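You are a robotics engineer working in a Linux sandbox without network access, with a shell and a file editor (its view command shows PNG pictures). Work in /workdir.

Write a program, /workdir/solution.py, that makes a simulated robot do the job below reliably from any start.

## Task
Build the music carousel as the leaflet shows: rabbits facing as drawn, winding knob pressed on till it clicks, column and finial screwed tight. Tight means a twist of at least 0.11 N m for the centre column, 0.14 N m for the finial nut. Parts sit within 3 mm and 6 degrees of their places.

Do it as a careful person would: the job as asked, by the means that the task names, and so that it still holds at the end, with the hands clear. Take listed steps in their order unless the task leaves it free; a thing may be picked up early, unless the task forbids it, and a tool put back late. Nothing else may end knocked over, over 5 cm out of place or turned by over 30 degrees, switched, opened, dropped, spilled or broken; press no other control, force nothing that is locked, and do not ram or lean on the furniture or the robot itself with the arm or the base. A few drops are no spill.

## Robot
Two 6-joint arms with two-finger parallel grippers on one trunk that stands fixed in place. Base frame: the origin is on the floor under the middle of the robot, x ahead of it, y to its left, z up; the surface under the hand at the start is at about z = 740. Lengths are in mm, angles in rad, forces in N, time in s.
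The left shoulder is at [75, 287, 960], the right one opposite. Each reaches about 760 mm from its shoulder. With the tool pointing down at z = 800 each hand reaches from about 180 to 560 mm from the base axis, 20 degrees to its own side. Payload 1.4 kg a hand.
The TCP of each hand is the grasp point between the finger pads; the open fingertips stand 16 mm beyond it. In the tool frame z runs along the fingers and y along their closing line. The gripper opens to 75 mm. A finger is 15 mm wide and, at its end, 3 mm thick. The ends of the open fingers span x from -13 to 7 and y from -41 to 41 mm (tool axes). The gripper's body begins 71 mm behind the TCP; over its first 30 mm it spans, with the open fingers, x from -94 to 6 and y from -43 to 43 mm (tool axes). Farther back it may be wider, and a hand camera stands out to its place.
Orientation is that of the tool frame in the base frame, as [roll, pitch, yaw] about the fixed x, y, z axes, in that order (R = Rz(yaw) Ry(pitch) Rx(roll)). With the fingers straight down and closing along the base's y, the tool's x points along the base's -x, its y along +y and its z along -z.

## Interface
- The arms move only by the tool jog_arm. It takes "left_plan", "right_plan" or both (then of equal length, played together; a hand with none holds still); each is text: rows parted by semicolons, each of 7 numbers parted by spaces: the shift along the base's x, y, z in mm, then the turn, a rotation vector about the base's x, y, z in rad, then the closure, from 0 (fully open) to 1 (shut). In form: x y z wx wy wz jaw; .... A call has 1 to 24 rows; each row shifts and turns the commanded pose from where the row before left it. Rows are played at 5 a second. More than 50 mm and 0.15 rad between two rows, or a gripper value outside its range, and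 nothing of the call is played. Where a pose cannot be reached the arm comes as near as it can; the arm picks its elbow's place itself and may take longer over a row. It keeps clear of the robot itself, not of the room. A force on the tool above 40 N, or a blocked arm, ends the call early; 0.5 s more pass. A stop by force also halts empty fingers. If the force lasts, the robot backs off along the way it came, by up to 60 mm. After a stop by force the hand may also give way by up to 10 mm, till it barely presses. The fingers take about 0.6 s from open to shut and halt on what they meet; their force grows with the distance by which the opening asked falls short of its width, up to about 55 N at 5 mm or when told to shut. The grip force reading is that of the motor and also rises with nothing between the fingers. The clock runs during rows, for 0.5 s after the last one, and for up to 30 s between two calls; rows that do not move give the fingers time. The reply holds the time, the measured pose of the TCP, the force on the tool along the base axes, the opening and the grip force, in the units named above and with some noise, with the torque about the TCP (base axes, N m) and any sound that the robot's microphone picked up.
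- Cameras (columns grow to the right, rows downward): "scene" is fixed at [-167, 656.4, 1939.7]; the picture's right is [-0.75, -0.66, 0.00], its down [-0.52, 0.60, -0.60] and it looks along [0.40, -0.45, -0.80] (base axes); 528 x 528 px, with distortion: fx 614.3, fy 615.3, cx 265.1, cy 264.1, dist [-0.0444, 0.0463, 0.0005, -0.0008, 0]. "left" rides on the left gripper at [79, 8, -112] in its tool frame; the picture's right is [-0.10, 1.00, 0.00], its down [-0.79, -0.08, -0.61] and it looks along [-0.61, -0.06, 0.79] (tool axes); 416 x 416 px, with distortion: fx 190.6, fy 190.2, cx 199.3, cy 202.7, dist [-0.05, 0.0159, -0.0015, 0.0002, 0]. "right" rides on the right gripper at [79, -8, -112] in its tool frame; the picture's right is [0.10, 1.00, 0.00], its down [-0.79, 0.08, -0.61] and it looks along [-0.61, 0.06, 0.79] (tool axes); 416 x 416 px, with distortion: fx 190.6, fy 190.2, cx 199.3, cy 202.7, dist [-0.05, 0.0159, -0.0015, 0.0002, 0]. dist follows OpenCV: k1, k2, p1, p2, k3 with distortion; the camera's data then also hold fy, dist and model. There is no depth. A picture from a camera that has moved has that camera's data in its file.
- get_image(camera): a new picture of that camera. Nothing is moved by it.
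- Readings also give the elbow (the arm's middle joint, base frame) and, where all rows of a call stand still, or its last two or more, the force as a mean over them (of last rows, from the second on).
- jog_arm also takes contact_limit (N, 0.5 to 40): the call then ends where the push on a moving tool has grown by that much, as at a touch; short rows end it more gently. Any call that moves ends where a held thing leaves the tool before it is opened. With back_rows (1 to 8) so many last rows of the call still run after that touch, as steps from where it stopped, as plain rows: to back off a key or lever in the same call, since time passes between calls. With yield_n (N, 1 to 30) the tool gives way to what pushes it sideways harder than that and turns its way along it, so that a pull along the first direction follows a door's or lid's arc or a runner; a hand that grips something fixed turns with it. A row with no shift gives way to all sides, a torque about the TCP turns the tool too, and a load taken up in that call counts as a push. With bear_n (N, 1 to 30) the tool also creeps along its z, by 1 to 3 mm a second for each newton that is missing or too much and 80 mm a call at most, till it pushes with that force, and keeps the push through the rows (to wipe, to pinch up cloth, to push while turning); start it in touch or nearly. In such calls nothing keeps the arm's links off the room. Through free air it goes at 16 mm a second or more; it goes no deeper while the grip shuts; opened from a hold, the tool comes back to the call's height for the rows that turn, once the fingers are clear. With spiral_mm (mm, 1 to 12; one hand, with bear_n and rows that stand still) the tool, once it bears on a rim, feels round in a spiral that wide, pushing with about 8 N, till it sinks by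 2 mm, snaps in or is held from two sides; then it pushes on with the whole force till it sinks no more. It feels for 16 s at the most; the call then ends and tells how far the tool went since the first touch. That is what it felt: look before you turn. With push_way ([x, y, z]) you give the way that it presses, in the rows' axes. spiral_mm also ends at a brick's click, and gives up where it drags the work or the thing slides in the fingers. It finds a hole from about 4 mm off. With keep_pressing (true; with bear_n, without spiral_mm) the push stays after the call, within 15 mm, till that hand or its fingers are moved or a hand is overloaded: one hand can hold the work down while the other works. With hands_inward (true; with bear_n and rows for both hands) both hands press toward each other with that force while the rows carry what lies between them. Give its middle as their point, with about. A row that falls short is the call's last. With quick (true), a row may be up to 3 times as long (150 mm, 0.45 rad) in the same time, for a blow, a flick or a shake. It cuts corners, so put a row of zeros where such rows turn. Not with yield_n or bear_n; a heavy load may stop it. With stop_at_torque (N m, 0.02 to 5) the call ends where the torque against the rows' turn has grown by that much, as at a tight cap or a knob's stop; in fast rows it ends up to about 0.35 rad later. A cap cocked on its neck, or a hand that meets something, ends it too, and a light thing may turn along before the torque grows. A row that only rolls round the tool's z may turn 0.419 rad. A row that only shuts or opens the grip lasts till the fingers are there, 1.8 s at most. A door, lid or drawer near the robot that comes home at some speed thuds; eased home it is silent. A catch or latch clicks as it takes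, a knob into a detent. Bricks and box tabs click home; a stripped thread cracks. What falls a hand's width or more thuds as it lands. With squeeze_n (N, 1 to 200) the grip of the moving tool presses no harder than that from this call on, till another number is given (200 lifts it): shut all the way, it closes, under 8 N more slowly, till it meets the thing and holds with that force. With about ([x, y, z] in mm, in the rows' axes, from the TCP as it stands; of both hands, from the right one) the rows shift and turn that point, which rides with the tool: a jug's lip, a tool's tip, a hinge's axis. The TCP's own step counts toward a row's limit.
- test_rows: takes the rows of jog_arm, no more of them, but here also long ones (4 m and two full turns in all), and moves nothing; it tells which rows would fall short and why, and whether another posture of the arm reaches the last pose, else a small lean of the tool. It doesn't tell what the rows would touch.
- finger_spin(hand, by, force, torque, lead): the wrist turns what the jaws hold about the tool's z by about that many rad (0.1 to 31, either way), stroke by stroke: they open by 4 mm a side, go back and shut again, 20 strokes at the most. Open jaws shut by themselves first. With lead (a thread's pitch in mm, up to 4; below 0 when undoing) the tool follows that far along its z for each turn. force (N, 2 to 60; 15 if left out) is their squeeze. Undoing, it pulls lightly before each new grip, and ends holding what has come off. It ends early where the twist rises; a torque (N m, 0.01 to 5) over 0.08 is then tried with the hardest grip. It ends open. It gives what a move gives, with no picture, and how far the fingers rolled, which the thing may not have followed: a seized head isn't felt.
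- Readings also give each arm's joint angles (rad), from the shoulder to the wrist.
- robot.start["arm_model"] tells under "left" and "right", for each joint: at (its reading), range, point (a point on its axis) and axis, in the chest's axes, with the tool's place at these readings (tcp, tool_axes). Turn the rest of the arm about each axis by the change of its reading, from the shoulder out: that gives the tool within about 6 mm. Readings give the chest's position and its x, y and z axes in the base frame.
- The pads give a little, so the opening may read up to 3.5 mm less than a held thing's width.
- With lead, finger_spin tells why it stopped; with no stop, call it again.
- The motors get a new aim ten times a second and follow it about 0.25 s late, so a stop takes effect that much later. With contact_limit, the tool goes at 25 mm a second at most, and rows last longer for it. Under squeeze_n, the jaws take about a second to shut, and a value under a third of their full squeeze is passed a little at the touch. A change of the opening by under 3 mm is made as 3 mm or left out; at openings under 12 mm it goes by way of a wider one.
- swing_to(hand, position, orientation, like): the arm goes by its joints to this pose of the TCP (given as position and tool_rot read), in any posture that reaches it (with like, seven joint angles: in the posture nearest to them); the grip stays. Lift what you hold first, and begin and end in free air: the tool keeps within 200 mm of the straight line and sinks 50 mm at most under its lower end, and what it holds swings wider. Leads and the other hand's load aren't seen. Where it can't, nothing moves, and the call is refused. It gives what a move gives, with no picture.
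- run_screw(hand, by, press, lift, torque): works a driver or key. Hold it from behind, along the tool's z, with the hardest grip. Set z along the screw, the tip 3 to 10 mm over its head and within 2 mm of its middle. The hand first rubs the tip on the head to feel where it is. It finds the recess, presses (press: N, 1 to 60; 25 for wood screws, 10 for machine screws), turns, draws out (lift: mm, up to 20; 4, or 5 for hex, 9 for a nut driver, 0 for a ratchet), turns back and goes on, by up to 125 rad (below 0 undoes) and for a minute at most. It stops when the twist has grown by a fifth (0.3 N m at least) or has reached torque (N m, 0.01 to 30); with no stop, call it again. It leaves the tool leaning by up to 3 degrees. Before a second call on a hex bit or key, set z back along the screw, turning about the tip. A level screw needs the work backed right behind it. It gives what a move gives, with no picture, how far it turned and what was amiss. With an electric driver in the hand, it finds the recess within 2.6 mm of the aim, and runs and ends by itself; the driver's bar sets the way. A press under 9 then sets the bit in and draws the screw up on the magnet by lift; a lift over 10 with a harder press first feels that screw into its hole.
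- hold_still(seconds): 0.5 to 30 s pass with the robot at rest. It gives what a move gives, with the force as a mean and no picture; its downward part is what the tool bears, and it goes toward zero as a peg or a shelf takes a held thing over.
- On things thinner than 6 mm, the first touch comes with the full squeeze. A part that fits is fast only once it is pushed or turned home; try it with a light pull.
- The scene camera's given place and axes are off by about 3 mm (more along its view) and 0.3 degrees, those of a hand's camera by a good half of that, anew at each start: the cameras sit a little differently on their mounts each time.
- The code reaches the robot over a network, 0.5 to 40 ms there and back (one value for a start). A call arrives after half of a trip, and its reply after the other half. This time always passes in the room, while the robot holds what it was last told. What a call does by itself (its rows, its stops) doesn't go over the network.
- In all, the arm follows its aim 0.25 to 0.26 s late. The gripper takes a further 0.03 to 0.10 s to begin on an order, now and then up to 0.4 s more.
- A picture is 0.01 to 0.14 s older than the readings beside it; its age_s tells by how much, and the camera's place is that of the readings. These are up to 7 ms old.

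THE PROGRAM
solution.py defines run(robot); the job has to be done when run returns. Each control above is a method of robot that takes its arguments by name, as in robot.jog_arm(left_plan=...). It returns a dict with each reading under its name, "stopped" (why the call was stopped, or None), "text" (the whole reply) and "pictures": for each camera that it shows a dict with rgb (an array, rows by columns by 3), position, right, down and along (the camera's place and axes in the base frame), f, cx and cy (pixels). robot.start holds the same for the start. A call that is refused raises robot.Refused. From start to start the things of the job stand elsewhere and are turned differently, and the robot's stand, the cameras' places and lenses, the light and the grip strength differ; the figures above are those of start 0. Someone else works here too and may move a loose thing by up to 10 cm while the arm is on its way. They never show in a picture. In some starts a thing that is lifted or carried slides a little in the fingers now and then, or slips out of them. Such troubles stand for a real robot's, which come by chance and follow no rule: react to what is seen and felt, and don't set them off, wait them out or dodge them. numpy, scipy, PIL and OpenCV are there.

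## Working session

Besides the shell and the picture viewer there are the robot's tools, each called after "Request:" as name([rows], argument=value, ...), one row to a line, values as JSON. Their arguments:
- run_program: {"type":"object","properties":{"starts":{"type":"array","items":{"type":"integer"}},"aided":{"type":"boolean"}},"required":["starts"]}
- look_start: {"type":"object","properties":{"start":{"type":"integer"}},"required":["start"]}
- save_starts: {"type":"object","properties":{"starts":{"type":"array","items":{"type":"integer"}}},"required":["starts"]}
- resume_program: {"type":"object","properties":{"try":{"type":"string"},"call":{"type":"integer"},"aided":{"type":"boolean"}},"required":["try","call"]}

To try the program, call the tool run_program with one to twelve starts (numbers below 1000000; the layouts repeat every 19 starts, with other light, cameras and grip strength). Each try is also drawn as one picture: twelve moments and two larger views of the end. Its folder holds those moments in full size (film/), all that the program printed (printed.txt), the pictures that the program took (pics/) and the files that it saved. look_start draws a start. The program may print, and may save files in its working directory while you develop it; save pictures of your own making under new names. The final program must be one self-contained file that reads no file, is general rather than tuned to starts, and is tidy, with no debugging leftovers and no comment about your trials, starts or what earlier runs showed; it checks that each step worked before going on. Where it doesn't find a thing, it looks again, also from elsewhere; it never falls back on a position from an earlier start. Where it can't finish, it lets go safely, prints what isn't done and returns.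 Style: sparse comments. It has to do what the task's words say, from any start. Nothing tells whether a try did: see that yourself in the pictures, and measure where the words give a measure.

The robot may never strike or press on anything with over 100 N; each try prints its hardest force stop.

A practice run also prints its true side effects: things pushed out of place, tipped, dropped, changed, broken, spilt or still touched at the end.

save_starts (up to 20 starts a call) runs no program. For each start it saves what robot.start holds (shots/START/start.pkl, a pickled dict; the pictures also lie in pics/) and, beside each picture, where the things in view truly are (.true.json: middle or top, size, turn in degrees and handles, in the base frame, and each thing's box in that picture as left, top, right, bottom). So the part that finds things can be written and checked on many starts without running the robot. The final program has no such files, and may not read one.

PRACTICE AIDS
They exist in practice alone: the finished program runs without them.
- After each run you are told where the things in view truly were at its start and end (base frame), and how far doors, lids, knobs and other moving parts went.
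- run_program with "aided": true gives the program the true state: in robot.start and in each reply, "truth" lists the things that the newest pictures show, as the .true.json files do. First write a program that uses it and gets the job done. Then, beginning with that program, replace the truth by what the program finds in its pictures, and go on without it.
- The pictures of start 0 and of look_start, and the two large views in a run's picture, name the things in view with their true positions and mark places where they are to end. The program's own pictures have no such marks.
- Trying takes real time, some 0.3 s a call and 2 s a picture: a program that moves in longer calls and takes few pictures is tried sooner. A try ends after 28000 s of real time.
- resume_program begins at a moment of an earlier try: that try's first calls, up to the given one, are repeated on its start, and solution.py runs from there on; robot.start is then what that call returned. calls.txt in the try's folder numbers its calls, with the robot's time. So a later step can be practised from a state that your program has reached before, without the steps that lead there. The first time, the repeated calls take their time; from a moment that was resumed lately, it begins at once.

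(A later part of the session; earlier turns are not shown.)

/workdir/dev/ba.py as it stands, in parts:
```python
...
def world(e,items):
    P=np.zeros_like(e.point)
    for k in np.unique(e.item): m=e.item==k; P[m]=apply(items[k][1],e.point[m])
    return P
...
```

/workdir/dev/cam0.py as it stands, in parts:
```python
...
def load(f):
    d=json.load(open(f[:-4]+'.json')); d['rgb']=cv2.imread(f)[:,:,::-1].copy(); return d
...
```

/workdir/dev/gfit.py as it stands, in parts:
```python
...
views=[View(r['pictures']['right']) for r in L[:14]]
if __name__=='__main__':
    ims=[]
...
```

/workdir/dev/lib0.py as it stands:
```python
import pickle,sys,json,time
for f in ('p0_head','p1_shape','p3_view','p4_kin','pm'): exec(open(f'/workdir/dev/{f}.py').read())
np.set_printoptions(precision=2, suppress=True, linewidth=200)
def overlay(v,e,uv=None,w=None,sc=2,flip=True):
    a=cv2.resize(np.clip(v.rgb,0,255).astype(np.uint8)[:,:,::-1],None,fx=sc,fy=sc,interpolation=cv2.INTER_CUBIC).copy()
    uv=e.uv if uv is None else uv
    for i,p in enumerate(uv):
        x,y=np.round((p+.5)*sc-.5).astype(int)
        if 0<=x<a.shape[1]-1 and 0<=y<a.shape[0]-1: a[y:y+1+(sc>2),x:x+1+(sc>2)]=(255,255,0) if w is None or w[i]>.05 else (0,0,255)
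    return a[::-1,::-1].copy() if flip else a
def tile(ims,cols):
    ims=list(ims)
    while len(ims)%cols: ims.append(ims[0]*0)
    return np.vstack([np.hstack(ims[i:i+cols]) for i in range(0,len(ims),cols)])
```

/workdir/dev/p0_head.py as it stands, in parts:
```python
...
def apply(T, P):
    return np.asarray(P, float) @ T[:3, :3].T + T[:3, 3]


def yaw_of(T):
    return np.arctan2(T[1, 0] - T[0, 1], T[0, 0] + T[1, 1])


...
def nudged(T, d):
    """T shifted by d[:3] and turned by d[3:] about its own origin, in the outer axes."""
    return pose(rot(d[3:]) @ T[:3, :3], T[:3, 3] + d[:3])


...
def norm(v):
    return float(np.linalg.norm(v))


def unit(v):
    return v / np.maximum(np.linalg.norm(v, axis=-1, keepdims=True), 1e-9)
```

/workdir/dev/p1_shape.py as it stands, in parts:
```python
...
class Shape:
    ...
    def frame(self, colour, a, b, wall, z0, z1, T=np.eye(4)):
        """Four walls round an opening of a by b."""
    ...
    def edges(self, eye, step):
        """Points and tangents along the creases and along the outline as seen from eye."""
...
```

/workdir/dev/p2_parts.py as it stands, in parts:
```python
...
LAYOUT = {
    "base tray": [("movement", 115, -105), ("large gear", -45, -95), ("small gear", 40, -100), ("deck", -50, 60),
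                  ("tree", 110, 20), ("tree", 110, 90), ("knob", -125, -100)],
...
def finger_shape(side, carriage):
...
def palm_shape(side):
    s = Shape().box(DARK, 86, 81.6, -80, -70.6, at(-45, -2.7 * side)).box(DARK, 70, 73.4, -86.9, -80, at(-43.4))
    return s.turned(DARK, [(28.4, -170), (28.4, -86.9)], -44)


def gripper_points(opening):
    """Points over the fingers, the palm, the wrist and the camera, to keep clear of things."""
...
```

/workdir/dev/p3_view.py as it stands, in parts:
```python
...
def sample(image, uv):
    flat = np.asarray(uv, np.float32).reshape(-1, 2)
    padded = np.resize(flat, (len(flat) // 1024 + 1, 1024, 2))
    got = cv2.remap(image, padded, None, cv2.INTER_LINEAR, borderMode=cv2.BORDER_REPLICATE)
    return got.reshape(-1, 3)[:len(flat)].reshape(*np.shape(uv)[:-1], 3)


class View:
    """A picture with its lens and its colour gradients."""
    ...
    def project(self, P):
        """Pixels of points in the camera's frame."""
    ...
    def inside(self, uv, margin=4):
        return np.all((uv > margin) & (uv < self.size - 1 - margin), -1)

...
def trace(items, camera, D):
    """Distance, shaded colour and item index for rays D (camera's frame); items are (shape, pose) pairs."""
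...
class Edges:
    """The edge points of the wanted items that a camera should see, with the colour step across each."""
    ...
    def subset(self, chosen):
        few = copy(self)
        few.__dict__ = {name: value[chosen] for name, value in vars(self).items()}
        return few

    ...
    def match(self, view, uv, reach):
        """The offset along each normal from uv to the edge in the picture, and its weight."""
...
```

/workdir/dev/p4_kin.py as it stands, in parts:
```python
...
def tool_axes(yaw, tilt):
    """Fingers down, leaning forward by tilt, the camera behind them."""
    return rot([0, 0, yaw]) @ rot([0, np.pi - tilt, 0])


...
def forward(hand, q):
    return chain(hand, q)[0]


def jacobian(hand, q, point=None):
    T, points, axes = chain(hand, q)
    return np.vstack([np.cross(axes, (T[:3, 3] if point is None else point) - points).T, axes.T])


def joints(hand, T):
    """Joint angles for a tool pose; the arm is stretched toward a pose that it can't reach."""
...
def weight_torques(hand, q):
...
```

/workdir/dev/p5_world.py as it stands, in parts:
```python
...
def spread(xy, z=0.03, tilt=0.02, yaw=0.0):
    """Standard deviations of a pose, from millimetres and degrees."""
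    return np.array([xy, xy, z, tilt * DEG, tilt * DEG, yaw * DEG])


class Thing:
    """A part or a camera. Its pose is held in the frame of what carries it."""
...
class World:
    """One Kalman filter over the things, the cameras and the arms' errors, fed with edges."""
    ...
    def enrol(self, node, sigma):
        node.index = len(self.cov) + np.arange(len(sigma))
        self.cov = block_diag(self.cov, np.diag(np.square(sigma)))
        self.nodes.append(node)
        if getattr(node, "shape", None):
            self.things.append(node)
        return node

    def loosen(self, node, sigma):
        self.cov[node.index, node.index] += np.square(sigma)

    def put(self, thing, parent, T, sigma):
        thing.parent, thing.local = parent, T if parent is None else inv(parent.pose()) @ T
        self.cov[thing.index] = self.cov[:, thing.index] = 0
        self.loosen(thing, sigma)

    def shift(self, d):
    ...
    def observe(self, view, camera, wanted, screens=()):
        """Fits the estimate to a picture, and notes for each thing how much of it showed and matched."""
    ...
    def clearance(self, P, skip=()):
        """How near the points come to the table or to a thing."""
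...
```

View /workdir/v/a.png

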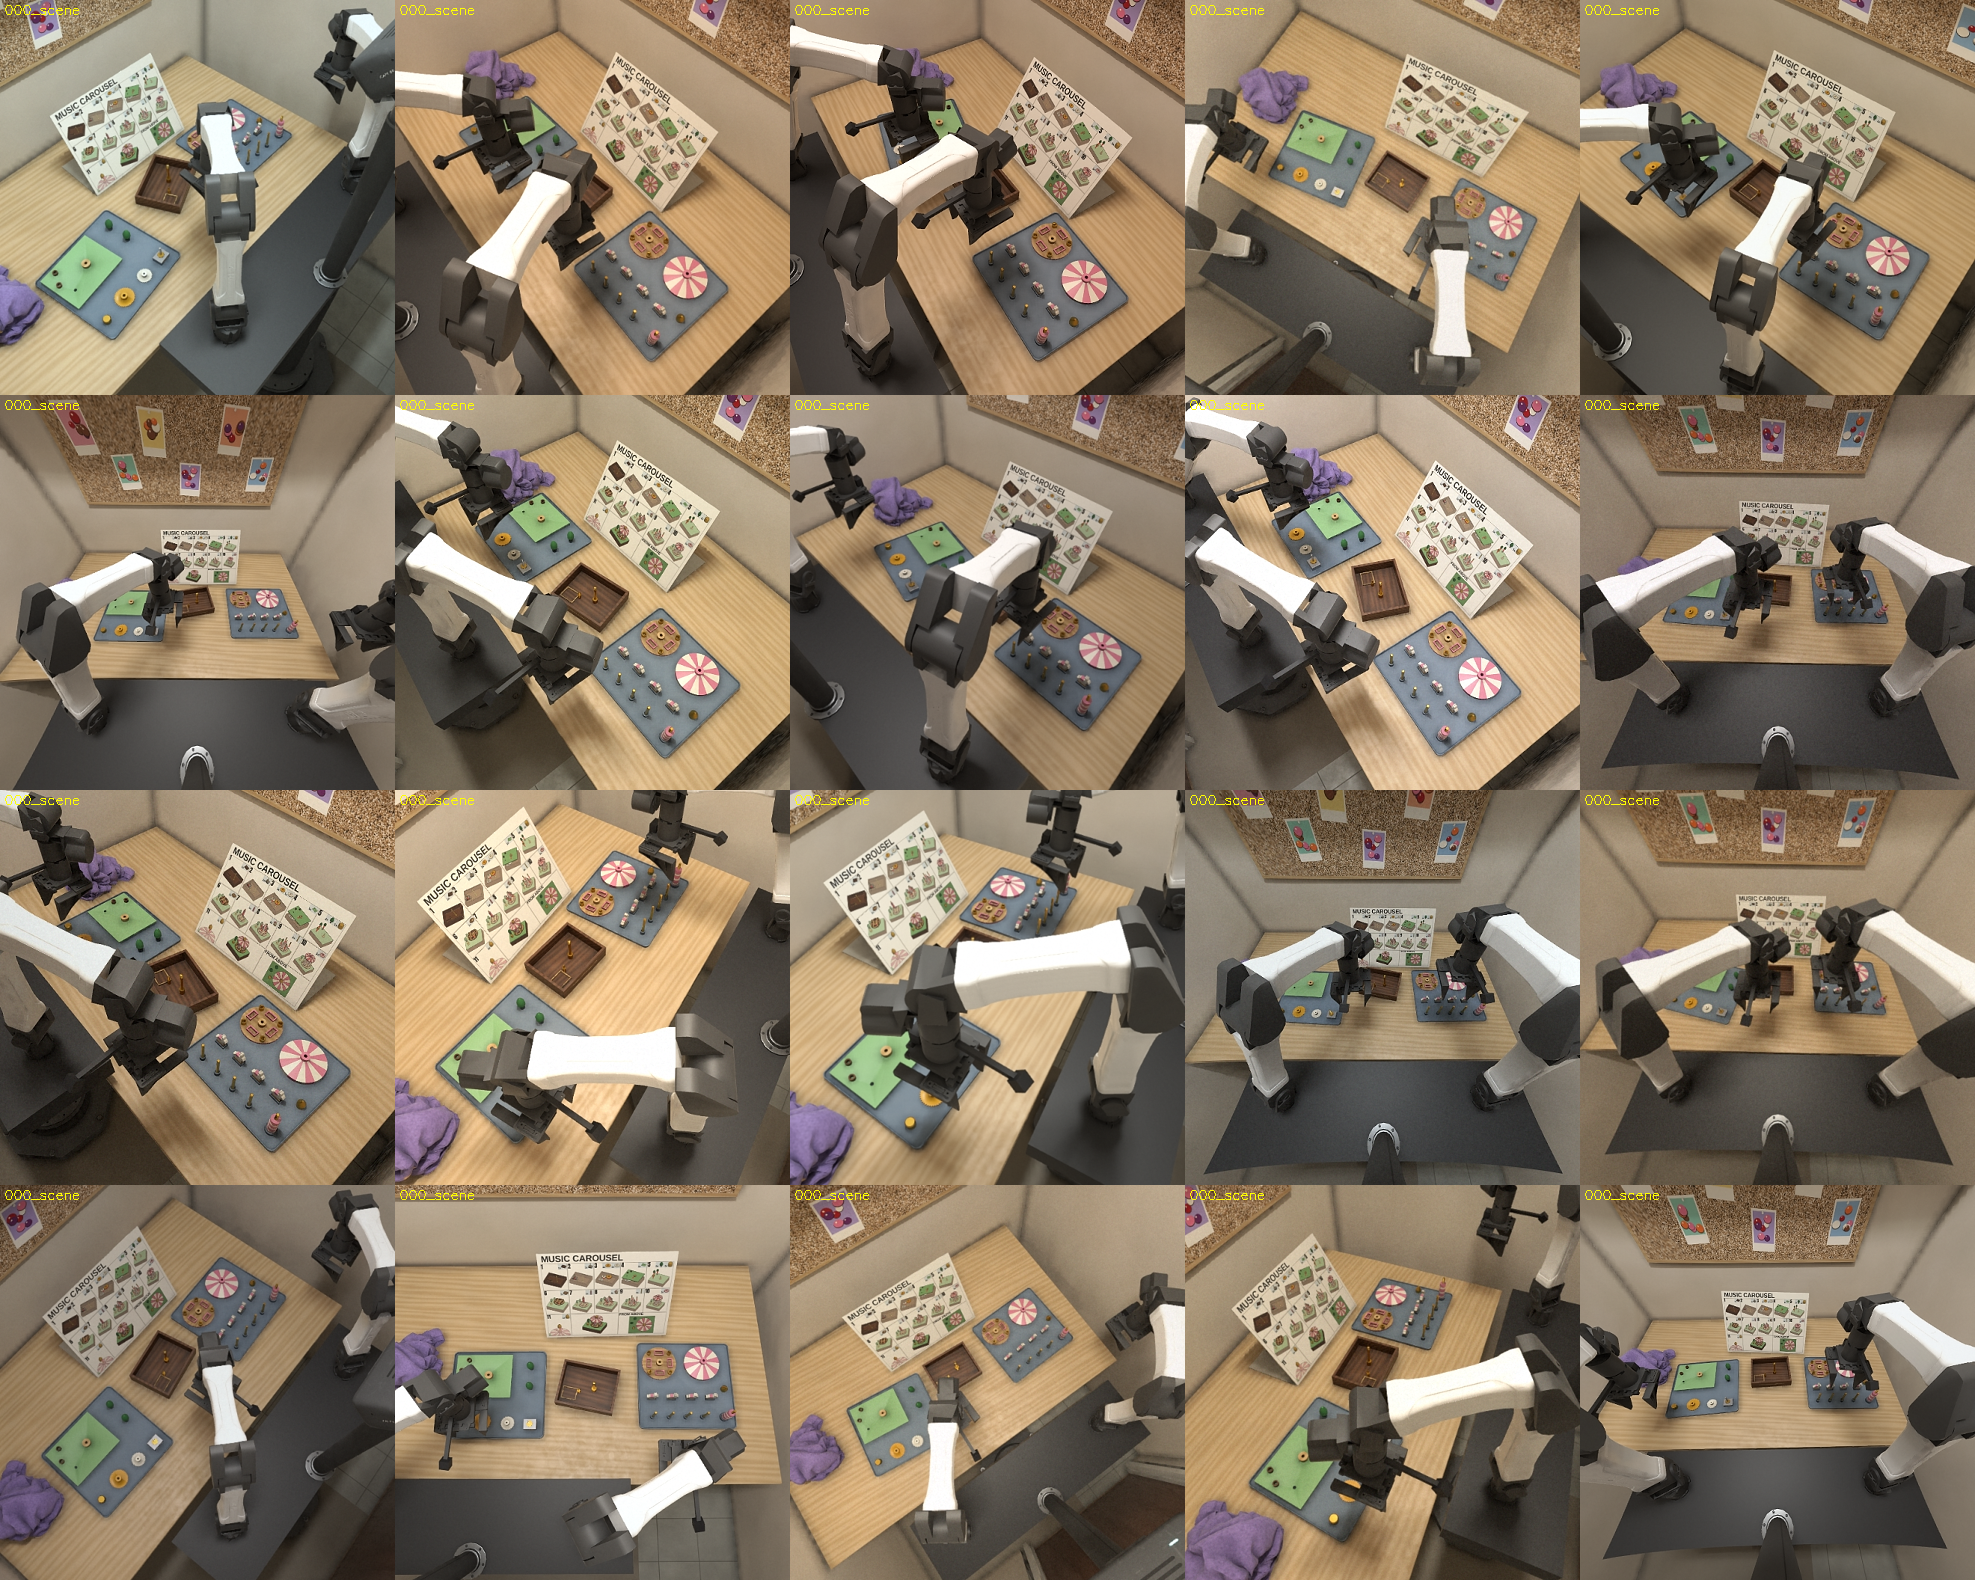

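```bash
cd /workdir/dev; cat > p6_find.py <<'E'


# ---------------------------------------------------------------- finding things

CELL = 4.0
GRID = np.stack(np.meshgrid(np.arange(100, 860, CELL), np.arange(-1050, 1050, CELL), indexing="ij"), -1)


def tints(rgb):
    """Log red and log blue against green, and log brightness."""
    c = np.log(np.asarray(rgb, np.float32) + 6)
    return np.stack([c[..., 0] - c[..., 1], c[..., 2] - c[..., 1], c.mean(-1)], -1)


def materials(t):
    """How much each pixel looks like the table, a tray, the deck and the case."""
    kinds = ((PINE, (0.07, 0.1, 0.5)), (BLUE, (0.1, 0.13, 0.7)), (GREEN, (0.15, 0.2, 0.6)),
             (np.multiply(WALNUT, 0.8), (0.13, 0.2, 0.5)))
    return [np.exp(-0.5 * (((t - tints(c)) / width) ** 2).sum(-1) ** 2 / 4).astype(np.float32) for c, width in kinds]


def table_map(view, camera, height):
    """The materials that a picture shows over the grid, at a height above the table."""
    P = apply(inv(camera), np.dstack([GRID, np.full(GRID.shape[:2], TABLE + height)]))
    uv = view.project(P)
    shown = view.inside(uv, 1) & (P[..., 2] > 0.6 * np.hypot(P[..., 0], P[..., 1]))
    t = tints(sample(view.rgb, uv))
    wood = shown & (GRID[..., 0] > 210) & (t[..., 0] - t[..., 1] > 0.33) & (t[..., 2] > np.median(t[shown, 2]) - 0.3)
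    if wood.sum() < 200:
        return np.zeros((4, *shown.shape), np.float32)
    return np.array(materials(t - np.median(t[wood], 0) + tints(PINE))) * shown


def locate(name, cameras):
    """The pose at which the case or a laid-out tray best fits the pictures, and the share of it that fits."""
    items = [(SHAPES[name], at(z=TABLE))] + [(SHAPES[k], at(x, y, TABLE + 5)) for k, x, y in LAYOUT.get(name, ())]
    height, half = (20, 34) if name == "case" else (8, 60)
    maps = np.mean([table_map(view, camera, height) for view, camera in cameras], 0)
    u = np.arange(-half, half + 1) * CELL
    X, Y = np.meshgrid(u, u, indexing="ij")
    rays = unit(np.c_[X.ravel(), Y.ravel(), np.full(X.size, -5000.0)])
    _, colour, who = trace(items, at(z=TABLE + 5000), rays)
    body = (who >= 0).reshape(X.shape).astype(np.uint8)
    near = cv2.dilate(body, np.ones((9, 9))) > 0
    drawn = np.array(materials(tints(colour).reshape(*X.shape, 3))) * near
    stencils = (2 * drawn - drawn.sum(0)).astype(np.float32)
    best = (-np.inf, None)
    for yaw in np.arange(-140, -39, 3.0):
        turn = cv2.getRotationMatrix2D((half, half), yaw, 1)
        fit = sum(cv2.matchTemplate(m, cv2.warpAffine(s, turn, X.shape), cv2.TM_CCORR) for m, s in zip(maps, stencils))
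        i, j = np.unravel_index(fit.argmax(), fit.shape)
        if fit[i, j] > best[0]:
            best = fit[i, j], at(*GRID[i + half, j + half], TABLE, yaw * DEG)
    return best[1], best[0] / drawn.sum()
E
cat > lib.py <<'E'
import pickle,sys,json,time,glob,os
for f in sorted(glob.glob('/workdir/dev/p[0-9]_*.py')): exec(compile(open(f).read(),f,'exec'))
np.set_printoptions(precision=2, suppress=True, linewidth=200)
exec(open('/workdir/dev/lib0.py').read().split('linewidth=200)')[1])
def truth(s):
    th={}
    for f in glob.glob(f'/workdir/shots/{s}/pics/*.true.json'):
        for t in json.load(open(f))['things']: th.setdefault(t['name'],t)
    return th
E
cat > /tmp/c.py <<'E'
exec(open('/workdir/dev/lib.py').read())
ims=[]
for s in list(range(19))+list(range(100,119)):
    st=pickle.load(open(f'shots/{s}/start.pkl','rb')); v=View(st['pictures']['scene']); th=truth(s); out=[]; t0=time.time()
    for name,key,off in (('case','music box case',(0,0)),('base tray','carousel deck',(-50,60)),('top tray','carousel turntable',(-85,75))):
        T,q=locate(name,[(v,v.given)]); t=th[key]
        out.append('%s %s %.0f q%.2f'%(name,np.round(apply(T,[*off,0])[:2]-t['centre'][:2]),yaw_of(T)/DEG-t['yaw'],q))
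    print(s,out,round(time.time()-t0,1))
    if s in (0,3,6,10,12,17,100,111):
        m=table_map(v,v.given,8); ims.append((np.clip(np.dstack([m[1]+.3*m[0],m[2]+.3*m[0],m[3]+.3*m[0]]),0,1)*255).astype(np.uint8)[::-1,::-1])
cv2.imwrite('v/a.png',tile(ims,2))
E
cd ..; python /tmp/c.py
```

```text
0 ['case [-13.  10.] 2 q0.60', 'base tray [-9. -7.] -1 q0.66', 'top tray [-9. -2.] -1 q0.34'] 1.2
1 ['case [35. -5.] -18 q0.23', 'base tray [7. 4.] 0 q0.25', 'top tray [4. 4.] 1 q0.41'] 1.2
2 ['case [18. -3.] -1 q0.22', 'base tray [  32. -639.] 11 q0.21', 'top tray [6. 9.] 0 q0.43'] 1.1
3 ['case [ 7. -6.] 2 q0.41', 'base tray [ 0. -7.] 0 q0.57', 'top tray [  4. -10.] 1 q0.29'] 1.2
4 ['case [-8. 27.] 1 q0.30', 'base tray [-3. 15.] 2 q0.29', 'top tray [-2. 13.] 2 q0.43'] 1.1
5 ['case [-16. -28.] 20 q0.22', 'base tray [-6.  4.] -2 q0.29', 'top tray [-8.  1.] 0 q0.38'] 1.2
6 ['case [-8.  0.] 1 q0.53', 'base tray [ 2. 14.] 1 q0.41', 'top tray [4. 6.] 1 q0.51'] 1.2
7 ['case [-4. 13.] 3 q0.64', 'base tray [-3. -1.] 0 q0.39', 'top tray [-6.  5.] 2 q0.54'] 1.1
8 ['case [ -4. -17.] 0 q0.50', 'base tray [ 3. -1.] 0 q0.53', 'top tray [ 1. -6.] -1 q0.53'] 1.1
9 ['case [18.  2.] 0 q0.49', 'base tray [9. 3.] -1 q0.54', 'top tray [6. 0.] 0 q0.45'] 1.1
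10 ['case [ 27. 613.] 7 q0.13', 'base tray [ 2. 11.] 0 q0.51', 'top tray [4. 2.] 1 q0.46'] 1.1
11 ['case [-1.  2.] 1 q0.52', 'base tray [ 1. -1.] 1 q0.56', 'top tray [ 5. -4.] 1 q0.37'] 1.2
12 ['case [ -6. -10.] 0 q0.64', 'base tray [-4.  3.] 1 q0.49', 'top tray [-2.  2.] 1 q0.44'] 1.1
13 ['case [11. 17.] -1 q0.44', 'base tray [-1.  4.] -1 q0.50', 'top tray [-2.  1.] 0 q0.54'] 1.1
14 ['case [16. -9.] 0 q0.42', 'base tray [0. 7.] -1 q0.52', 'top tray [ 2. -1.] -1 q0.54'] 1.2
15 ['case [24. -4.] 1 q0.35', 'base tray [4. 2.] 1 q0.30', 'top tray [4. 2.] 1 q0.32'] 1.1
16 ['case [16. -3.] 1 q0.49', 'base tray [12. 23.] 1 q0.44', 'top tray [ 6. 11.] -1 q0.53'] 1.1
17 ['case [-10.   9.] -1 q0.61', 'base tray [ 2. -1.] 1 q0.30', 'top tray [ 3. -6.] 0 q0.40'] 1.1
18 ['case [ 22. -28.] 1 q0.21', 'base tray [ 7. -2.] -2 q0.31', 'top tray [ 9. -7.] 0 q0.35'] 1.0
100 ['case [-12.   0.] -1 q0.51', 'base tray [ 2. -0.] -2 q0.42', 'top tray [-0. -3.] 0 q0.32'] 1.0
101 ['case [ 4. 17.] 1 q0.63', 'base tray [5. 2.] 1 q0.31', 'top tray [4. 6.] 1 q0.40'] 1.1
102 ['case [-4. -3.] 0 q0.57', 'base tray [-3. -5.] 0 q0.64', 'top tray [-2. -7.] 2 q0.51'] 1.0
103 ['case [-12.  -8.] 0 q0.51', 'base tray [-5.  7.] 0 q0.51', 'top tray [-3.  7.] -1 q0.53'] 1.1
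104 ['case [-10.  -6.] 0 q0.45', 'base tray [5. 3.] -1 q0.44', 'top tray [2. 0.] 0 q0.35'] 1.1
105 ['case [-17.  -7.] 1 q0.53', 'base tray [-6. -1.] 0 q0.45', 'top tray [-12.  -6.] 1 q0.33'] 1.1
106 ['case [-1. -2.] 1 q0.47', 'base tray [1. 3.] 1 q0.61', 'top tray [1. 0.] 1 q0.51'] 1.1
107 ['case [ -2. -14.] 0 q0.62', 'base tray [ 0. -1.] 1 q0.50', 'top tray [ 5. -2.] 1 q0.48'] 1.1
108 ['case [19. 21.] -1 q0.22', 'base tray [7. 7.] -1 q0.45', 'top tray [2. 5.] 0 q0.57'] 1.1
109 ['case [-16.   3.] 0 q0.67', 'base tray [0. 3.] -1 q0.62', 'top tray [-2.  3.] -1 q0.27'] 1.1
110 ['case [-4. 12.] 1 q0.57', 'base tray [ 2. -1.] -2 q0.36', 'top tray [-4.  2.] 1 q0.41'] 1.1
111 ['case [0. 1.] 1 q0.47', 'base tray [ 4. -2.] 1 q0.44', 'top tray [ 1. -2.] 1 q0.55'] 1.1
112 ['case [-10.  -3.] -1 q0.42', 'base tray [2. 3.] 1 q0.38', 'top tray [ 3. -2.] 0 q0.28'] 1.1
113 ['case [2. 4.] -8 q0.50', 'base tray [ 1. -6.] 1 q0.32', 'top tray [  1. -11.] 0 q0.46'] 1.1
114 ['case [ 3. 14.] -1 q0.45', 'base tray [3. 1.] -1 q0.64', 'top tray [ 2. -6.] -1 q0.48'] 1.1
115 ['case [7. 7.] 3 q0.52', 'base tray [-1. -4.] 0 q0.64', 'top tray [-4. -8.] 1 q0.40'] 1.1
116 ['case [14.  1.] 2 q0.31', 'base tray [-4.  6.] -1 q0.29', 'top tray [-6.  1.] 0 q0.27'] 1.1
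117 ['case [-13.   2.] -1 q0.50', 'base tray [-4.  6.] 0 q0.42', 'top tray [-8.  6.] 1 q0.27'] 1.1
118 ['case [12. -5.] 1 q0.45', 'base tray [ 7. -1.] -1 q0.50', 'top tray [ 7. -7.] -1 q0.48'] 1.2
```

View /workdir/v/a.png

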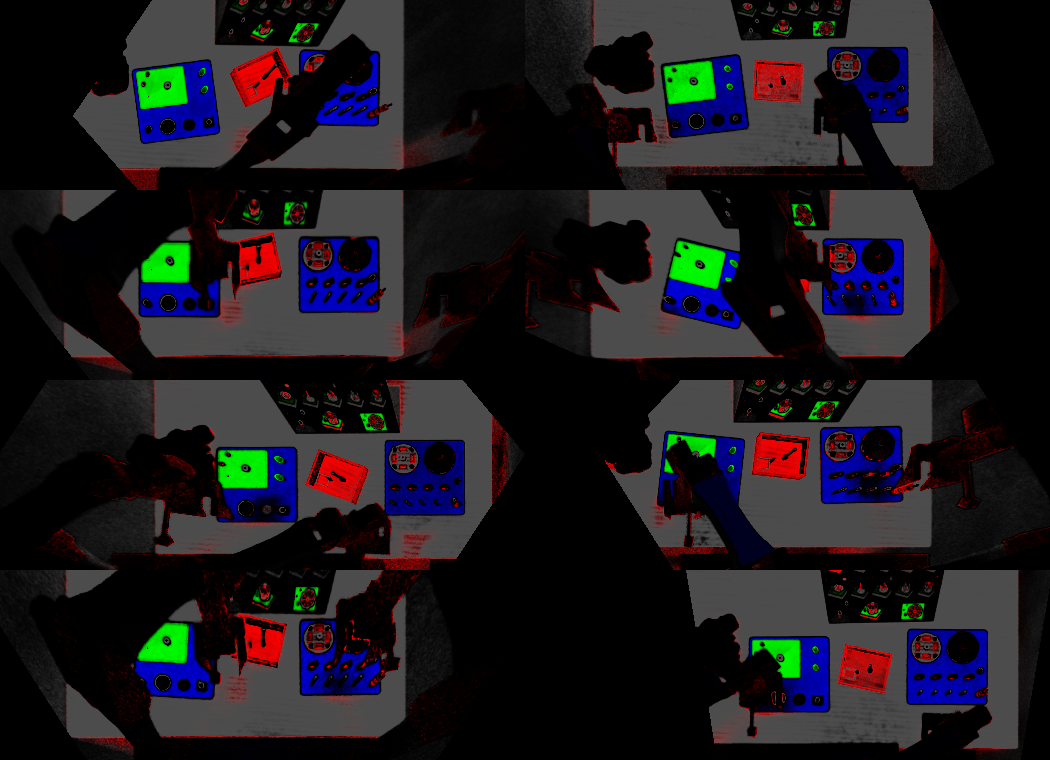

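```bash
cd /workdir/dev; python - <<'E'
s=open('p5_world.py').read()
s=s.replace('''    def loosen(self, node, sigma):
        self.cov[node.index, node.index] += np.square(sigma)

    def put(self, thing, parent, T, sigma):
        thing.parent, thing.local = parent, T if parent is None else inv(parent.pose()) @ T
        self.cov[thing.index] = self.cov[:, thing.index] = 0
        self.loosen(thing, sigma)
''','''    def loosen(self, thing, sigma, pivot=None):
        """Allows for a shift, and for a turn about a pivot given in the carrier's frame."""
        A = np.diag(sigma)
        if pivot is not None:
            A[:3, 3:] = np.cross(A[3:, 3:], thing.local[:3, 3] - pivot).T
        self.cov[np.ix_(thing.index, thing.index)] += A @ A.T

    def put(self, thing, parent, local, sigma, pivot=None):
        thing.parent, thing.local = parent, local
        self.cov[thing.index] = self.cov[:, thing.index] = 0
        self.loosen(thing, sigma, pivot)

    def evolve(self, node, keep, sigma):
        """Lets a node's numbers fade to a share of themselves and take on new noise."""
        self.cov[node.index] *= keep[:, None]
        self.cov[:, node.index] *= keep
        self.cov[node.index, node.index] += np.square(sigma)
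''')
open('p5_world.py','w').write(s)
E
cat > p7_arm.py <<'E'


# ---------------------------------------------------------------- arms

FRICTION = np.array([4, 8, 8, 5, 4, 4]) / 1000
# The true joint angles differ from the readings by a fixed part, a wandering part, flex under weight and backlash.
FIXED, WANDER = np.array([20, 20, 20, 35, 35, 35]) / 1000, np.array([2, 2, 2, 4, 4, 4]) / 1000
FLEX, BACKLASH = np.array([0, 1, 1, 4, 4, 0]) / 1000, np.array([1.5, 0.3, 0.3, 1, 1.5, 1.5]) / 1000
PLAY = 0.0025


class Arm:
    """An arm with its camera. Poses are true ones: the readings, corrected by what the pictures have shown."""

    def __init__(self, robot, world, hand):
        self.robot, self.world, self.hand, side = robot, world, hand, SIDE[hand]
        self.errors = np.r_[np.zeros(18), PLAY, np.zeros(5)]
        world.enrol(self, np.r_[FIXED, WANDER, FLEX, BACKLASH])
        self.play, self.way, self.sag, self.travelled = np.zeros((4, 6))
        self.q, self.jaw, self.held = None, 0.0, None
        self.fingers = [Thing("finger", self, at(), finger_shape(s, s != side)) for s in (-1, 1)]
        self.gripper = self.fingers + [Thing("palm", self, at(), palm_shape(side))]
        self.read(robot.start)
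        self.command = forward(hand, self.q)
        self.mount = inv(self.command) @ View(robot.start["pictures"][hand]).given
        self.camera = world.enrol(Thing("camera", self, self.mount), spread(1.4, 1.4, 0.2, 0.2))

    def terms(self, q, play):
        return np.hstack([np.eye(6), np.eye(6), np.diag(weight_torques(self.hand, q)), -np.diag(play)])

    def angles(self):
        return self.q + self.basis @ self.errors

    def pose(self):
        return forward(self.hand, self.angles())

    def shift(self, d):
        self.errors = self.errors + d

    def twists(self, size):
        M = np.zeros((6, size))
        M[:, self.index] = jacobian(self.hand, self.angles(), np.zeros(3)) @ self.basis
        return M

    def played(self, play, step):
        return np.clip(play + step / PLAY, -1, 1)

    def note(self, q):
        if self.q is not None:
            self.play = self.played(self.play, q - self.q)
            self.travelled = self.travelled + np.abs(q - self.q)
        self.q, self.basis = q, self.terms(q, self.play)

    def read(self, reply):
        self.reply, self.opening = reply, reply[self.hand + "_opening"]
        R = Rotation.from_euler("xyz", reply[self.hand + "_tool_rot"]).as_matrix()
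        self.note(joints(self.hand, pose(R, reply[self.hand + "_position"])))
        for finger, side in zip(self.fingers, (-1, 1)):
            finger.local = at(0, side * self.opening / 2)
        if "commanded pose is now the measured" in (reply.get("stopped") or ""):
            self.command, self.way = forward(self.hand, self.q), np.zeros(6)

    def look(self, calibrate=False):
        view = View(self.robot.get_image(camera=self.hand)["pictures"][self.hand])
        self.note(joints(self.hand, view.given @ inv(self.mount)))
        keep = np.ones(24)
        keep[6:12] = np.exp(-norm(self.travelled) / 1.5 - 0.004)
        self.world.evolve(self, keep, np.r_[np.zeros(6), WANDER, np.zeros(12)] * np.sqrt(1 - keep ** 2))
        self.errors, self.travelled = self.errors * keep, np.zeros(6)
        self.world.observe(view, self.camera, self.gripper if calibrate else self.world.things, self.gripper)
        return view

    def follow(self, path, rest=1, **options):
        """Plays a row for each set of true joint angles, leading each joint by its friction and by the load."""
        rows, before, play = [], self.q, self.play
        for goal, load in path:
            moving = goal - before - self.terms(goal, play) @ self.errors
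            play = self.played(play, moving * (1 + 3 * (np.abs(moving) > 0.001)))
            q = goal - self.terms(goal, play) @ self.errors
            self.way = np.where(np.abs(q - before) > 0.0007, np.sign(q - before), self.way)
            before = q
            lead = self.sag + self.way * FRICTION + jacobian(self.hand, q).T @ load / STIFFNESS
            d = gap(forward(self.hand, q + lead), self.command)
            pieces = int(max(norm(d[:3]) / 49, norm(d[3:]) / 0.147)) + 1
            for _ in range(pieces):
                rows.append(np.round(d / pieces, 5))
                self.command = nudged(self.command, rows[-1])
        rows += [np.zeros(6)] * rest
        for i in range(0, len(rows), 24):
            plan = ";".join(" ".join(f"{v:.5f}" for v in (*row, self.jaw)) for row in rows[i:i + 24])
            self.read(self.robot.jog_arm(**{self.hand + "_plan": plan}, **options))
            if self.reply["stopped"]:
                return False
        return True

    def solve(self, T, point):
        """Joint angles for T. A small step sideways is left to the wrist, as the first joint has backlash."""
        q, first = joints(self.hand, T), self.angles()[0]
        if abs(q[0] - first) < 0.004:
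            J = jacobian(self.hand, q, apply(T, point)) * np.array([1, 1, 1, 8, 8, 8])[:, None]
            q += np.r_[1, -np.linalg.lstsq(J[:, 1:], J[:, 0], rcond=None)[0]] * (first - q[0])
        return np.clip(q, LOW, HIGH)

    def line(self, T, pace=12.0, point=(0, 0, 10), push=0.0, rest=1):
        """Goes straight to T, at about pace mm a row, and pushes down there with a force."""
        start = self.pose()
        d = gap(T, start)
        count = int(max(norm(d[:3]), norm(d[3:]) * 250) / pace) + 1
        load = np.r_[0, 0, -push, np.cross(T[:3, :3] @ point, [0, 0, -push])]
        return self.follow([(self.solve(nudged(start, d * u), point), load * u)
                            for u in np.arange(1, count + 1) / count], rest)

    def swing(self, q):
        """Goes to true joint angles, starting and ending gently."""
        start = self.angles()
        d = gap(forward(self.hand, q), self.pose())
        count = int(max(norm(d[:3]) / 28, np.abs(q - start).max() / 0.085, norm(d[3:]) / 0.085)) + 2
        share = (1 - np.cos(np.pi * np.arange(1, count + 1) / count)) / 2
        return self.follow([(start + (q - start) * u, np.zeros(6)) for u in share])

    def grip(self, opening, squeeze=25):
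        self.jaw = float(np.clip(1 - opening / 75, 0, 1))
        return self.follow([], 2, squeeze_n=squeeze)
E
cat > p8_job.py <<'E'


# ---------------------------------------------------------------- the job

class Trouble(Exception):
    pass


# How a part is held: its width there, where the fingers close, how low their tips go, and the part's top.
HOLDS = {
    "movement": (6, (0, 0), 34, 57), "large gear": (18.4, (0, 0), 5.5, 15), "small gear": (15.8, (0, 0), 5.5, 15),
    "deck": (25.7, SPINDLE, 12.3, 22), "tree": (22.6, (0, 0), 17, 49), "knob": (22.2, (0, 0), 4, 17),
    "turntable": (22, (0, 0), 8, 18), "column": (21.8, (0, 0), 50, 96), "rabbit": (10, (0, 0), 20, 46),
    "pole": (8, (0, 0), 50, 68), "canopy": (22.8, (0, 0), 25.5, 35), "finial": (21.2, (0, 0), 3, 26),
}


def hold_pose(x, y, floor, yaw, tilt):
    """The tool's pose in a part's frame, with the pads' ends on the line x, y and their lowest corner at floor."""
    R = tool_axes(yaw, tilt)
    low = (np.array([(FRONT, 0, 14), (2, 0, TIP), (-4, 0, TIP), (-19, 0, 0)]) @ R.T)[:, 2].min()
    return pose(R, [*((x, y) - (R @ [-1.5, 0, 10])[:2]), floor - low])


def above(T, height):
    return at(z=height) @ T


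def upright(T):
    return at(*T[:3, 3], yaw_of(T))


class Job:
    def __init__(self, robot):
        self.robot, self.world = robot, World()
        self.arms = [Arm(robot, self.world, hand) for hand in SIDE]
        self.scene = self.world.enrol(Thing("camera", None, View(robot.start["pictures"]["scene"]).given),
                                      spread(3.5, 4, 0.3, 0.3))
        self.parts = {}

    # -------- moving about

    def body(self, arm, opening):
        """Points of the gripper and of what it holds, in the tool frame."""
        P = gripper_points(opening)
        if arm.held:
            P = np.vstack([P, apply(arm.held.local, arm.held.shape.edges(np.array([0, 0, 500.0]), 6)[0])])
        return P

    def travel(self, arm, T, margin=18):
        """Goes to T over whatever stands between."""
        P, start = self.body(arm, arm.opening), arm.pose()
        for height in np.arange(min(start[2, 3], T[2, 3]), 1060, 12):
            a, b = (joints(arm.hand, above(end, max(height - end[2, 3], 0))) for end in (start, T))
            count = int(norm(start[:3, 3] - T[:3, 3]) / 20 + np.abs(a - b).max() / 0.3) + 2
            if all(self.world.clearance(apply(forward(arm.hand, a + (b - a) * u), P), [arm.held]) > margin
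                   for u in np.linspace(0, 1, count)):
                break
        if height > start[2, 3] + 1:
            arm.line(above(start, height - start[2, 3]), 25, rest=0)
        arm.swing(np.clip(b, LOW, HIGH))
        if height > T[2, 3] + 1:
            arm.line(T, 20)

    def park(self, arm):
        T = pose(tool_axes(-0.5 * SIDE[arm.hand], 0), [215, -470 * SIDE[arm.hand], 990])
        if norm(gap(T, arm.pose())[:3]) > 25:
            self.travel(arm, T)

    def settle(self, arm, goal, point, within, tries=4, pace=6.0):
        """Moves till a point of the tool lies where goal() wants it, going by the readings."""
        for _ in range(tries):
            arm.line(goal(), pace, point)
            miss = apply(goal(), point) - apply(arm.pose(), point)
            if norm(miss * [1, 1, 0.4]) < within:
                break

    def align(self, arm, goal, point, within, tries=4):
        """The same, going by pictures."""
        for _ in range(tries):
            self.settle(arm, goal, point, 0.7 * within)
            arm.look()
            miss = apply(goal(), point) - apply(arm.pose(), point)
            log("align", miss)
            if norm(miss * [1, 1, 0.4]) < within:
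                return True
        return False

    # -------- finding the kit

    def survey(self):
        for arm in self.arms:
            self.park(arm)
        view = View(self.robot.get_image(camera="scene")["pictures"]["scene"])
        for name in ("case", *LAYOUT):
            T, fit = locate(name, [(view, self.scene.pose())])
            log("located", name, T[:2, 3], yaw_of(T) / DEG, fit)
            body = self.world.enrol(Thing(name, None, T), spread(10, yaw=3))
            self.parts[name] = [body]
            for kind, x, y in LAYOUT.get(name, ()):
                part = self.world.enrol(Thing(kind, body, at(x, y, 5)), spread(0.4, yaw=0.5))
                self.parts.setdefault(kind, []).append(part)
        self.case = self.parts["case"][0]
        for name in ("case", *LAYOUT):
            body = self.parts[name][0]
            self.world.observe(view, self.scene, [t for t in self.world.things if body in (t, t.parent)])
        self.known = []

    def introduce(self, arm, spot):
        """Lets an arm's camera see the kit from two sides, which shows the arm's errors."""
        base = np.array([60, -300 * SIDE[arm.hand], 0])
        heading = np.arctan2(*(spot - base)[1::-1])
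        reach = min(norm((spot - base)[:2]) - 60, 400)
        for turn, tilt, z in ((0, 0, 950), (0.5, 0.25, 930), (-0.5, 0.1, 910)):
            self.travel(arm, pose(tool_axes(heading + turn, tilt), base + [reach * np.cos(heading), reach * np.sin(heading), z]))
            arm.look(calibrate=True)
            arm.look()
        self.known.append(arm)

    # -------- choosing a hold

    def choose(self, part, seats, holds, opening, rise):
        """The arm, hold and seat that are easiest to reach at both ends and leave the gripper clear."""
        options, start = [], upright(part.pose())
        for arm in self.arms:
            for hold, cost in holds:
                def strain(T, lift):
                    q = np.array([joints(arm.hand, above(T @ hold, h)) for h in (0, lift)])
                    room = np.minimum(q - LOW, HIGH - q).min(0)
                    return np.inf if room.min() < 0.06 else (
                        (np.maximum(0.45 - room, 0) ** 2).sum() * 12 + 0.35 * q[0, 5] ** 2 + q[0, 4] ** 2)
                first = cost + strain(start, 60)
                if first < np.inf:
                    options += [(first + 1.5 * strain(seat.pose(), rise), arm, hold, seat) for seat in seats]
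        options.sort(key=lambda o: o[0])
        P, best = gripper_points(opening), (np.inf,)
        for cost, arm, hold, seat in options:
            if cost >= best[0]:
                break
            room = min(self.world.clearance(apply(above(T @ hold, h), P), [part])
                       for T in (start, seat.pose()) for h in (0, 15))
            cost += 3 * max(4 - room, 0) + 0.05 * max(12 - room, 0) * (room > 6)
            if cost < best[0] and room > 0.5:
                best = (cost, arm, hold, seat, room)
        if len(best) == 1:
            raise Trouble(f"no way to carry the {part.kind}")
        log("choose", part.kind, best[0], best[1].hand, "tilt", np.arcsin(best[2][2, 0]) / -DEG, "room", best[4],
            [joints(best[1].hand, T @ best[2]) for T in (start, best[3].pose())])
        return best[1:4]

    def ready(self, arm, spot):
        for other in self.arms:
            if other is not arm:
                self.park(other)
        if arm not in self.known:
            self.introduce(arm, spot)

    def take(self, arm, part, hold, width, top):
        def goal(height=0.0):
            return above(upright(part.pose()) @ hold, height)
        clear = top - hold[2, 3] + TIP
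        self.ready(arm, part.pose()[:3, 3])
        arm.jaw = 1 - (width + 16) / 75
        self.travel(arm, goal(clear + 45))
        self.world.loosen(part, spread(1, yaw=1))
        arm.look()
        log("seen", part.kind, part.seen, part.shown)
        self.align(arm, lambda: goal(clear + 5), (0, 0, 10), 2, 2)
        self.align(arm, goal, (0, 0, 10), 0.8, 3)
        local = inv(arm.pose()) @ part.pose()
        arm.grip(0)
        log("grip", arm.opening, width, gap(local, inv(hold)))
        if abs(arm.opening - width + 1) > 3:
            raise Trouble(f"the {part.kind} isn't between the fingers")
        local = pose(rot(gap(local, inv(hold))[3:] * [0, 1, 0]) @ inv(hold)[:3, :3], local[:3, 3])
        local[1, 3] = inv(hold)[1, 3]
        self.world.put(part, arm, local, np.array([0.3, 0.2, 0.3, 0.5 * DEG, 0.8 * DEG, 1.0 * DEG]), (0, 0, 10))
        arm.held = part

    def release(self, arm, parent, local, sigma):
        part, arm.held = arm.held, None
        arm.grip(arm.opening + 9)
        self.world.put(part, parent, local, sigma)

    def draw_case(self):
        """Slides the case, by a wall, to where both hands can stand upright over it."""
        T = self.case.pose()
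        middle = np.mean([self.parts[name][0].pose()[1, 3] for name in LAYOUT])
        goal = Thing("seat", None, at(350, middle, TABLE, yaw_of(T)))
        holds = [(hold_pose(side * 91, y, 22, yaw, tilt * DEG), (tilt / 15) ** 2 + (y / 50) ** 2)
                 for side in (-1, 1) for y in (-40, -20, 0) for yaw in (np.pi / 2,) for tilt in (0, 10, 20, 30)]
        arm, hold, _ = self.choose(self.case, [goal], holds, 24, 60)
        self.take(arm, self.case, hold, 8, 44)
        arm.line(goal.pose() @ hold, 12)
        arm.line(goal.pose() @ hold, 12)
        T = upright(self.case.pose())
        T[2, 3] = TABLE
        self.release(arm, None, T, spread(4, yaw=3))
        arm.line(above(arm.pose(), 70), 20)
        arm.look()
        log("case", self.case.pose()[:3, 3], yaw_of(self.case.pose()) / DEG, self.case.seen)

    def fetch(self, part, parent, local, entry, turns):
        """Brings a part to hover over its seat."""
        width, (x, y), floor, top = HOLDS[part.kind]
        yaws = (0, 180) if part.kind == "rabbit" else range(0, 360, 15)
        holds = [(hold_pose(x, y, floor, yaw * DEG, tilt * DEG), (tilt / 14) ** 2)
                 for yaw in yaws for tilt in (-30, -20, -10, 0, 7, 14, 21, 28, 35)]
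        seats = [Thing("seat", parent, local @ at(yaw=2 * np.pi * k / turns)) for k in range(turns)]
        arm, hold, seat = self.choose(part, seats, holds, width + 10, entry + 25)
        self.take(arm, part, hold, width, top)
        arm.line(above(arm.pose(), 25), 6)
        arm.look()
        log("held", part.seen, part.shown, gap(part.local, inv(hold)) * [1, 1, 1, 57, 57, 57])
        self.world.loosen(part, np.array([0.1, 0.05, 0.1, 0.1 * DEG, 0.3 * DEG, 0.3 * DEG]), (0, 0, 10))
        self.world.loosen(self.case, spread(0.5, yaw=0.3))
        self.travel(arm, above(seat.pose() @ inv(part.local), entry + 25))
        arm.look()
        log("held", part.seen, part.shown, gap(part.local, inv(hold)) * [1, 1, 1, 57, 57, 57])
        return arm, seat

    def insert(self, arm, seat, entry, nose=(0, 0, 0)):
        part = arm.held

        def goal(height):
            return above(seat.pose() @ inv(part.local), height)

        def miss():
            return apply(part.pose(), nose) - apply(seat.pose(), nose)
        point = apply(part.local, nose)
        self.align(arm, lambda: goal(entry + 9), point, 1.0, 2)
        self.align(arm, lambda: goal(entry + 3), point, 0.4, 5)
        arm.line(goal(max(entry - 7, -1)), 1.5, point)
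        log("entered", miss(), "entry", entry)
        if miss()[2] > entry - 2.5:
            arm.look()
            log("blocked", miss())
        if entry > 8:
            arm.line(goal(0), 4, point)
        arm.line(goal(-1), 2, point, push=3)
        log("down", miss())
        arm.look()
        log("seen down", miss(), part.seen)

    def fit(self, part, parent, local, entry, turns=1):
        arm, seat = self.fetch(part, parent, local, entry, turns)
        self.insert(arm, seat, entry, (*HOLDS[part.kind][1], 0))
        arm.line(arm.pose())
        self.release(arm, parent, seat.local, spread(0.5, 2, 1, 2))
        arm.line(above(arm.pose(), 45), 10)
        arm.look()
        log("placed", part.kind, gap(part.local, seat.local) * [1, 1, 1, 57, 57, 57], part.seen)

    def steps(self):
        P = self.parts
        case, deck, table = self.case, P["deck"][0], P["turntable"][0]
        if case.pose()[0, 3] > 480:
            yield self.draw_case, ()
        else:
            yield print, ()
        yield self.fit, (P["movement"][0], case, at(*SHAFT, 7.6), 4.6)
        yield self.fit, (P["large gear"][0], case, at(*SPINDLE, 24.5), 65.5)
        yield self.fit, (P["small gear"][0], case, at(*PIN, 24), 15.3)
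        yield self.fit, (deck, case, at(0, 0, 37.3), 50)
        for tree, place in zip(P["tree"], TREES):
            yield self.fit, (tree, deck, at(*place, 10.6), 8.4, 12)
E
cat > devhook.py <<'E'


# ================= dev only
import pickle, time, sys, os, traceback
np.set_printoptions(precision=2, suppress=True, linewidth=220)
CFG = @CFG@
class Rec:
    def __init__(s, r):
        s.r, s.start, s.n, s.f, s.t0, s.t = r, r.start, CFG.get('call', 0), open('calls.pkl', 'wb'), time.time(), 0
        s.Refused = r.Refused
        pickle.dump((0, 'start', {}, r.start, None), s.f)
    def __getattr__(s, name):
        if name.startswith('__'): raise AttributeError(name)
        def call(**kw):
            s.n += 1
            rep = getattr(s.r, name)(**kw)
            s.t = rep.get('time_s', s.t)
            slim = dict(rep)
            if slim.get('pictures'):
                slim['pictures'] = {k: dict(p, rgb=cv2.imencode('.png', np.asarray(p['rgb'], np.uint8))[1]) for k, p in rep['pictures'].items()}
            cmd = {a.hand: (a.command, a.way) for a in JOB[0].arms} if JOB else None
            pickle.dump((s.n, name, kw, slim, cmd), s.f); s.f.flush()
            if rep.get('stopped') or 'sound' in rep.get('text', '') or 'heard' in rep.get('text', '') or name not in ('jog_arm', 'get_image'):
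                log('>>', name, rep.get('stopped'), [l for l in rep['text'].split('\n') if not l.startswith(('left_', 'right_', 'chest', 'time_s'))])
            return rep
        return call
JOB, REC = [], []
def log(*a):
    print('[%d %.0fs]' % (REC[0].n, REC[0].t), *[round(float(x), 2) if isinstance(x, (float, np.floating)) else x for x in a], flush=True)
def state():
    j = JOB[0]
    return dict(things=[(t.kind, t.pose(), t.seen, t.shown) for t in j.world.things],
                arms={a.hand: dict(q=a.q, errors=a.errors, play=a.play, cam=a.camera.pose(), tool=a.pose(), mount=a.camera.local, opening=a.opening) for a in j.arms})
_observe = World.observe
OBS = []
def _obs(self, view, camera, wanted, screens=()):
    before = camera.pose(); t0 = time.time()
    r = _observe(self, view, camera, wanted, screens)
    if JOB:
        if not OBS: OBS.append(open('obs.pkl', 'wb'))
        pickle.dump((REC[0].n, getattr(camera.parent, 'hand', 'scene'), before, camera.pose(), state(), time.time() - t0), OBS[0]); OBS[0].flush()
    return r
World.observe = _obs
class Pk(pickle.Pickler):
    def persistent_id(s, o):
        if isinstance(o, Rec): return 'rec'
        if isinstance(o, type) and o.__name__ in ('Job', 'Arm', 'World', 'Thing', 'Shape', 'View'): return o.__name__
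        for k, v in SHAPES.items():
            if o is v: return 'shape:' + k
class Un(pickle.Unpickler):
    def persistent_load(s, p): return REC[0] if p == 'rec' else SHAPES[p[6:]] if p.startswith('shape:') else globals()[p]
def checkpoint(k):
    with open('ck%02d_%d.pkl' % (k, REC[0].n), 'wb') as f: Pk(f).dump(JOB[0])
def run(robot):
    REC.append(Rec(robot))
    try:
        if 'ck' in CFG:
            job = Un(open(CFG['ck'], 'rb')).load(); JOB.append(job)
        else:
            job = Job(REC[0]); JOB.append(job); job.survey()
        for k, (step, args) in enumerate(job.steps()):
            if k < CFG.get('first', 0): continue
            if k > CFG.get('last', 99): break
            checkpoint(k); log('==== step', k, step.__name__, getattr(args[0], 'kind', '') if args else '', 'real %.0f' % (time.time() - REC[0].t0))
            step(*args)
        checkpoint(k + (k <= CFG.get('last', 99)))
        if CFG.get('extra'): exec(CFG['extra'], globals(), dict(job=job))
    except Exception:
        traceback.print_exc(file=sys.stdout)
    log('end real %.0f' % (time.time() - REC[0].t0))
E
cat > build.py <<'E'
# build.py [last=K] [from=RUN:STEP] [extra=file] | final
import sys,glob,re
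a=dict(x.split('=',1) if '=' in x else (x,1) for x in sys.argv[1:]); cfg={}
src=''.join(open(f).read() for f in sorted(glob.glob('/workdir/dev/p[0-9]_*.py')))
if 'last' in a: cfg['last']=int(a['last'])
if 'extra' in a: cfg['extra']=open(a['extra']).read()
if 'from' in a:
    r,k=a['from'].split(':'); f=glob.glob('/workdir/runs/%s*/ck%02d_*.pkl'%(r,int(k)))[0]
    cfg.update(ck=f,first=int(k),call=int(f[:-4].split('_')[-1])); print('resume',f.split('/')[-2],'call',cfg['call'])
if 'final' in a:
    import ast
    drop=set()
    for n in ast.walk(ast.parse(src)):
        if isinstance(n,ast.Expr) and isinstance(n.value,ast.Call) and getattr(n.value.func,'id','')=='log': drop|=set(range(n.lineno,n.end_lineno+1))
    src=''.join(l for i,l in enumerate(src.splitlines(True),1) if i not in drop)
else: src+=open('/workdir/dev/devhook.py').read().replace('@CFG@',repr(cfg))
compile(src,'s','exec'); open('/workdir/solution.py','w').write(src)
E
cat > show.py <<'E'
# show.py RUN scale cols crop(0/1) n n n-m ... : pictures with the fitted model drawn in
exec(open('/workdir/dev/lib.py').read())
def stream(f):
    with open(f,'rb') as h:
        while True:
            try: yield pickle.load(h)
            except Exception: return
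def rundir(r): return sorted(glob.glob('/workdir/runs/%s*'%r))[0]
def picture(p): return p if np.ndim(p['rgb'])==3 else dict(p,rgb=cv2.imdecode(p['rgb'],1))
def gripper(hand,a):
    s=SIDE[hand]; return [(finger_shape(k,k!=s),a['tool']@at(0,k*a['opening']/2)) for k in (-1,1)]+[(palm_shape(s),a['tool'])]
if __name__=='__main__':
    d=rundir(sys.argv[1]); sc=float(sys.argv[2]); cols=int(sys.argv[3]); crop=int(sys.argv[4]); want=set()
    for x in sys.argv[5:]: want|=set(range(int(x.split('-')[0]),int(x.split('-')[-1])+1))
    calls={c[0]:c for c in stream(d+'/calls.pkl') if c[0] in want}; obs={o[0]:o for o in stream(d+'/obs.pkl') if o[0] in want}; ims=[]
    for n in sorted(obs):
        _,hand,before,cam,st,dt=obs[n]; v=View(picture(calls[n][3]['pictures'][hand]))
        items=[(SHAPES[k],T) for k,T,_,_ in st['things']]; m=len(items)
        if hand!='scene': items+=gripper(hand,st['arms'][hand])
        e=Edges(v,cam,items,range(m),3); off,w=e.match(v,e.uv,2)
        if os.environ.get('RAW'): e=e.subset(np.arange(0)); w=off=np.zeros(0)
        a=overlay(v,e,w=w*(np.abs(off)<1.1),sc=sc,flip=hand!='scene')
        if hand=='scene': a=cv2.resize(a,(int(416*sc),)*2)
        if crop: a=a[int(160*sc):int(360*sc),int(115*sc):int(315*sc)].copy() if hand!='left' else a[int(160*sc):int(360*sc),int(100*sc):int(300*sc)].copy()
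        cv2.putText(a,str(n),(4,16),0,0.55,(0,255,255),2); ims.append(a)
    cv2.imwrite('/workdir/v/a.png',tile(ims,cols)); print(sorted(obs))
E
python build.py last=1
```

```text
(no output)
```

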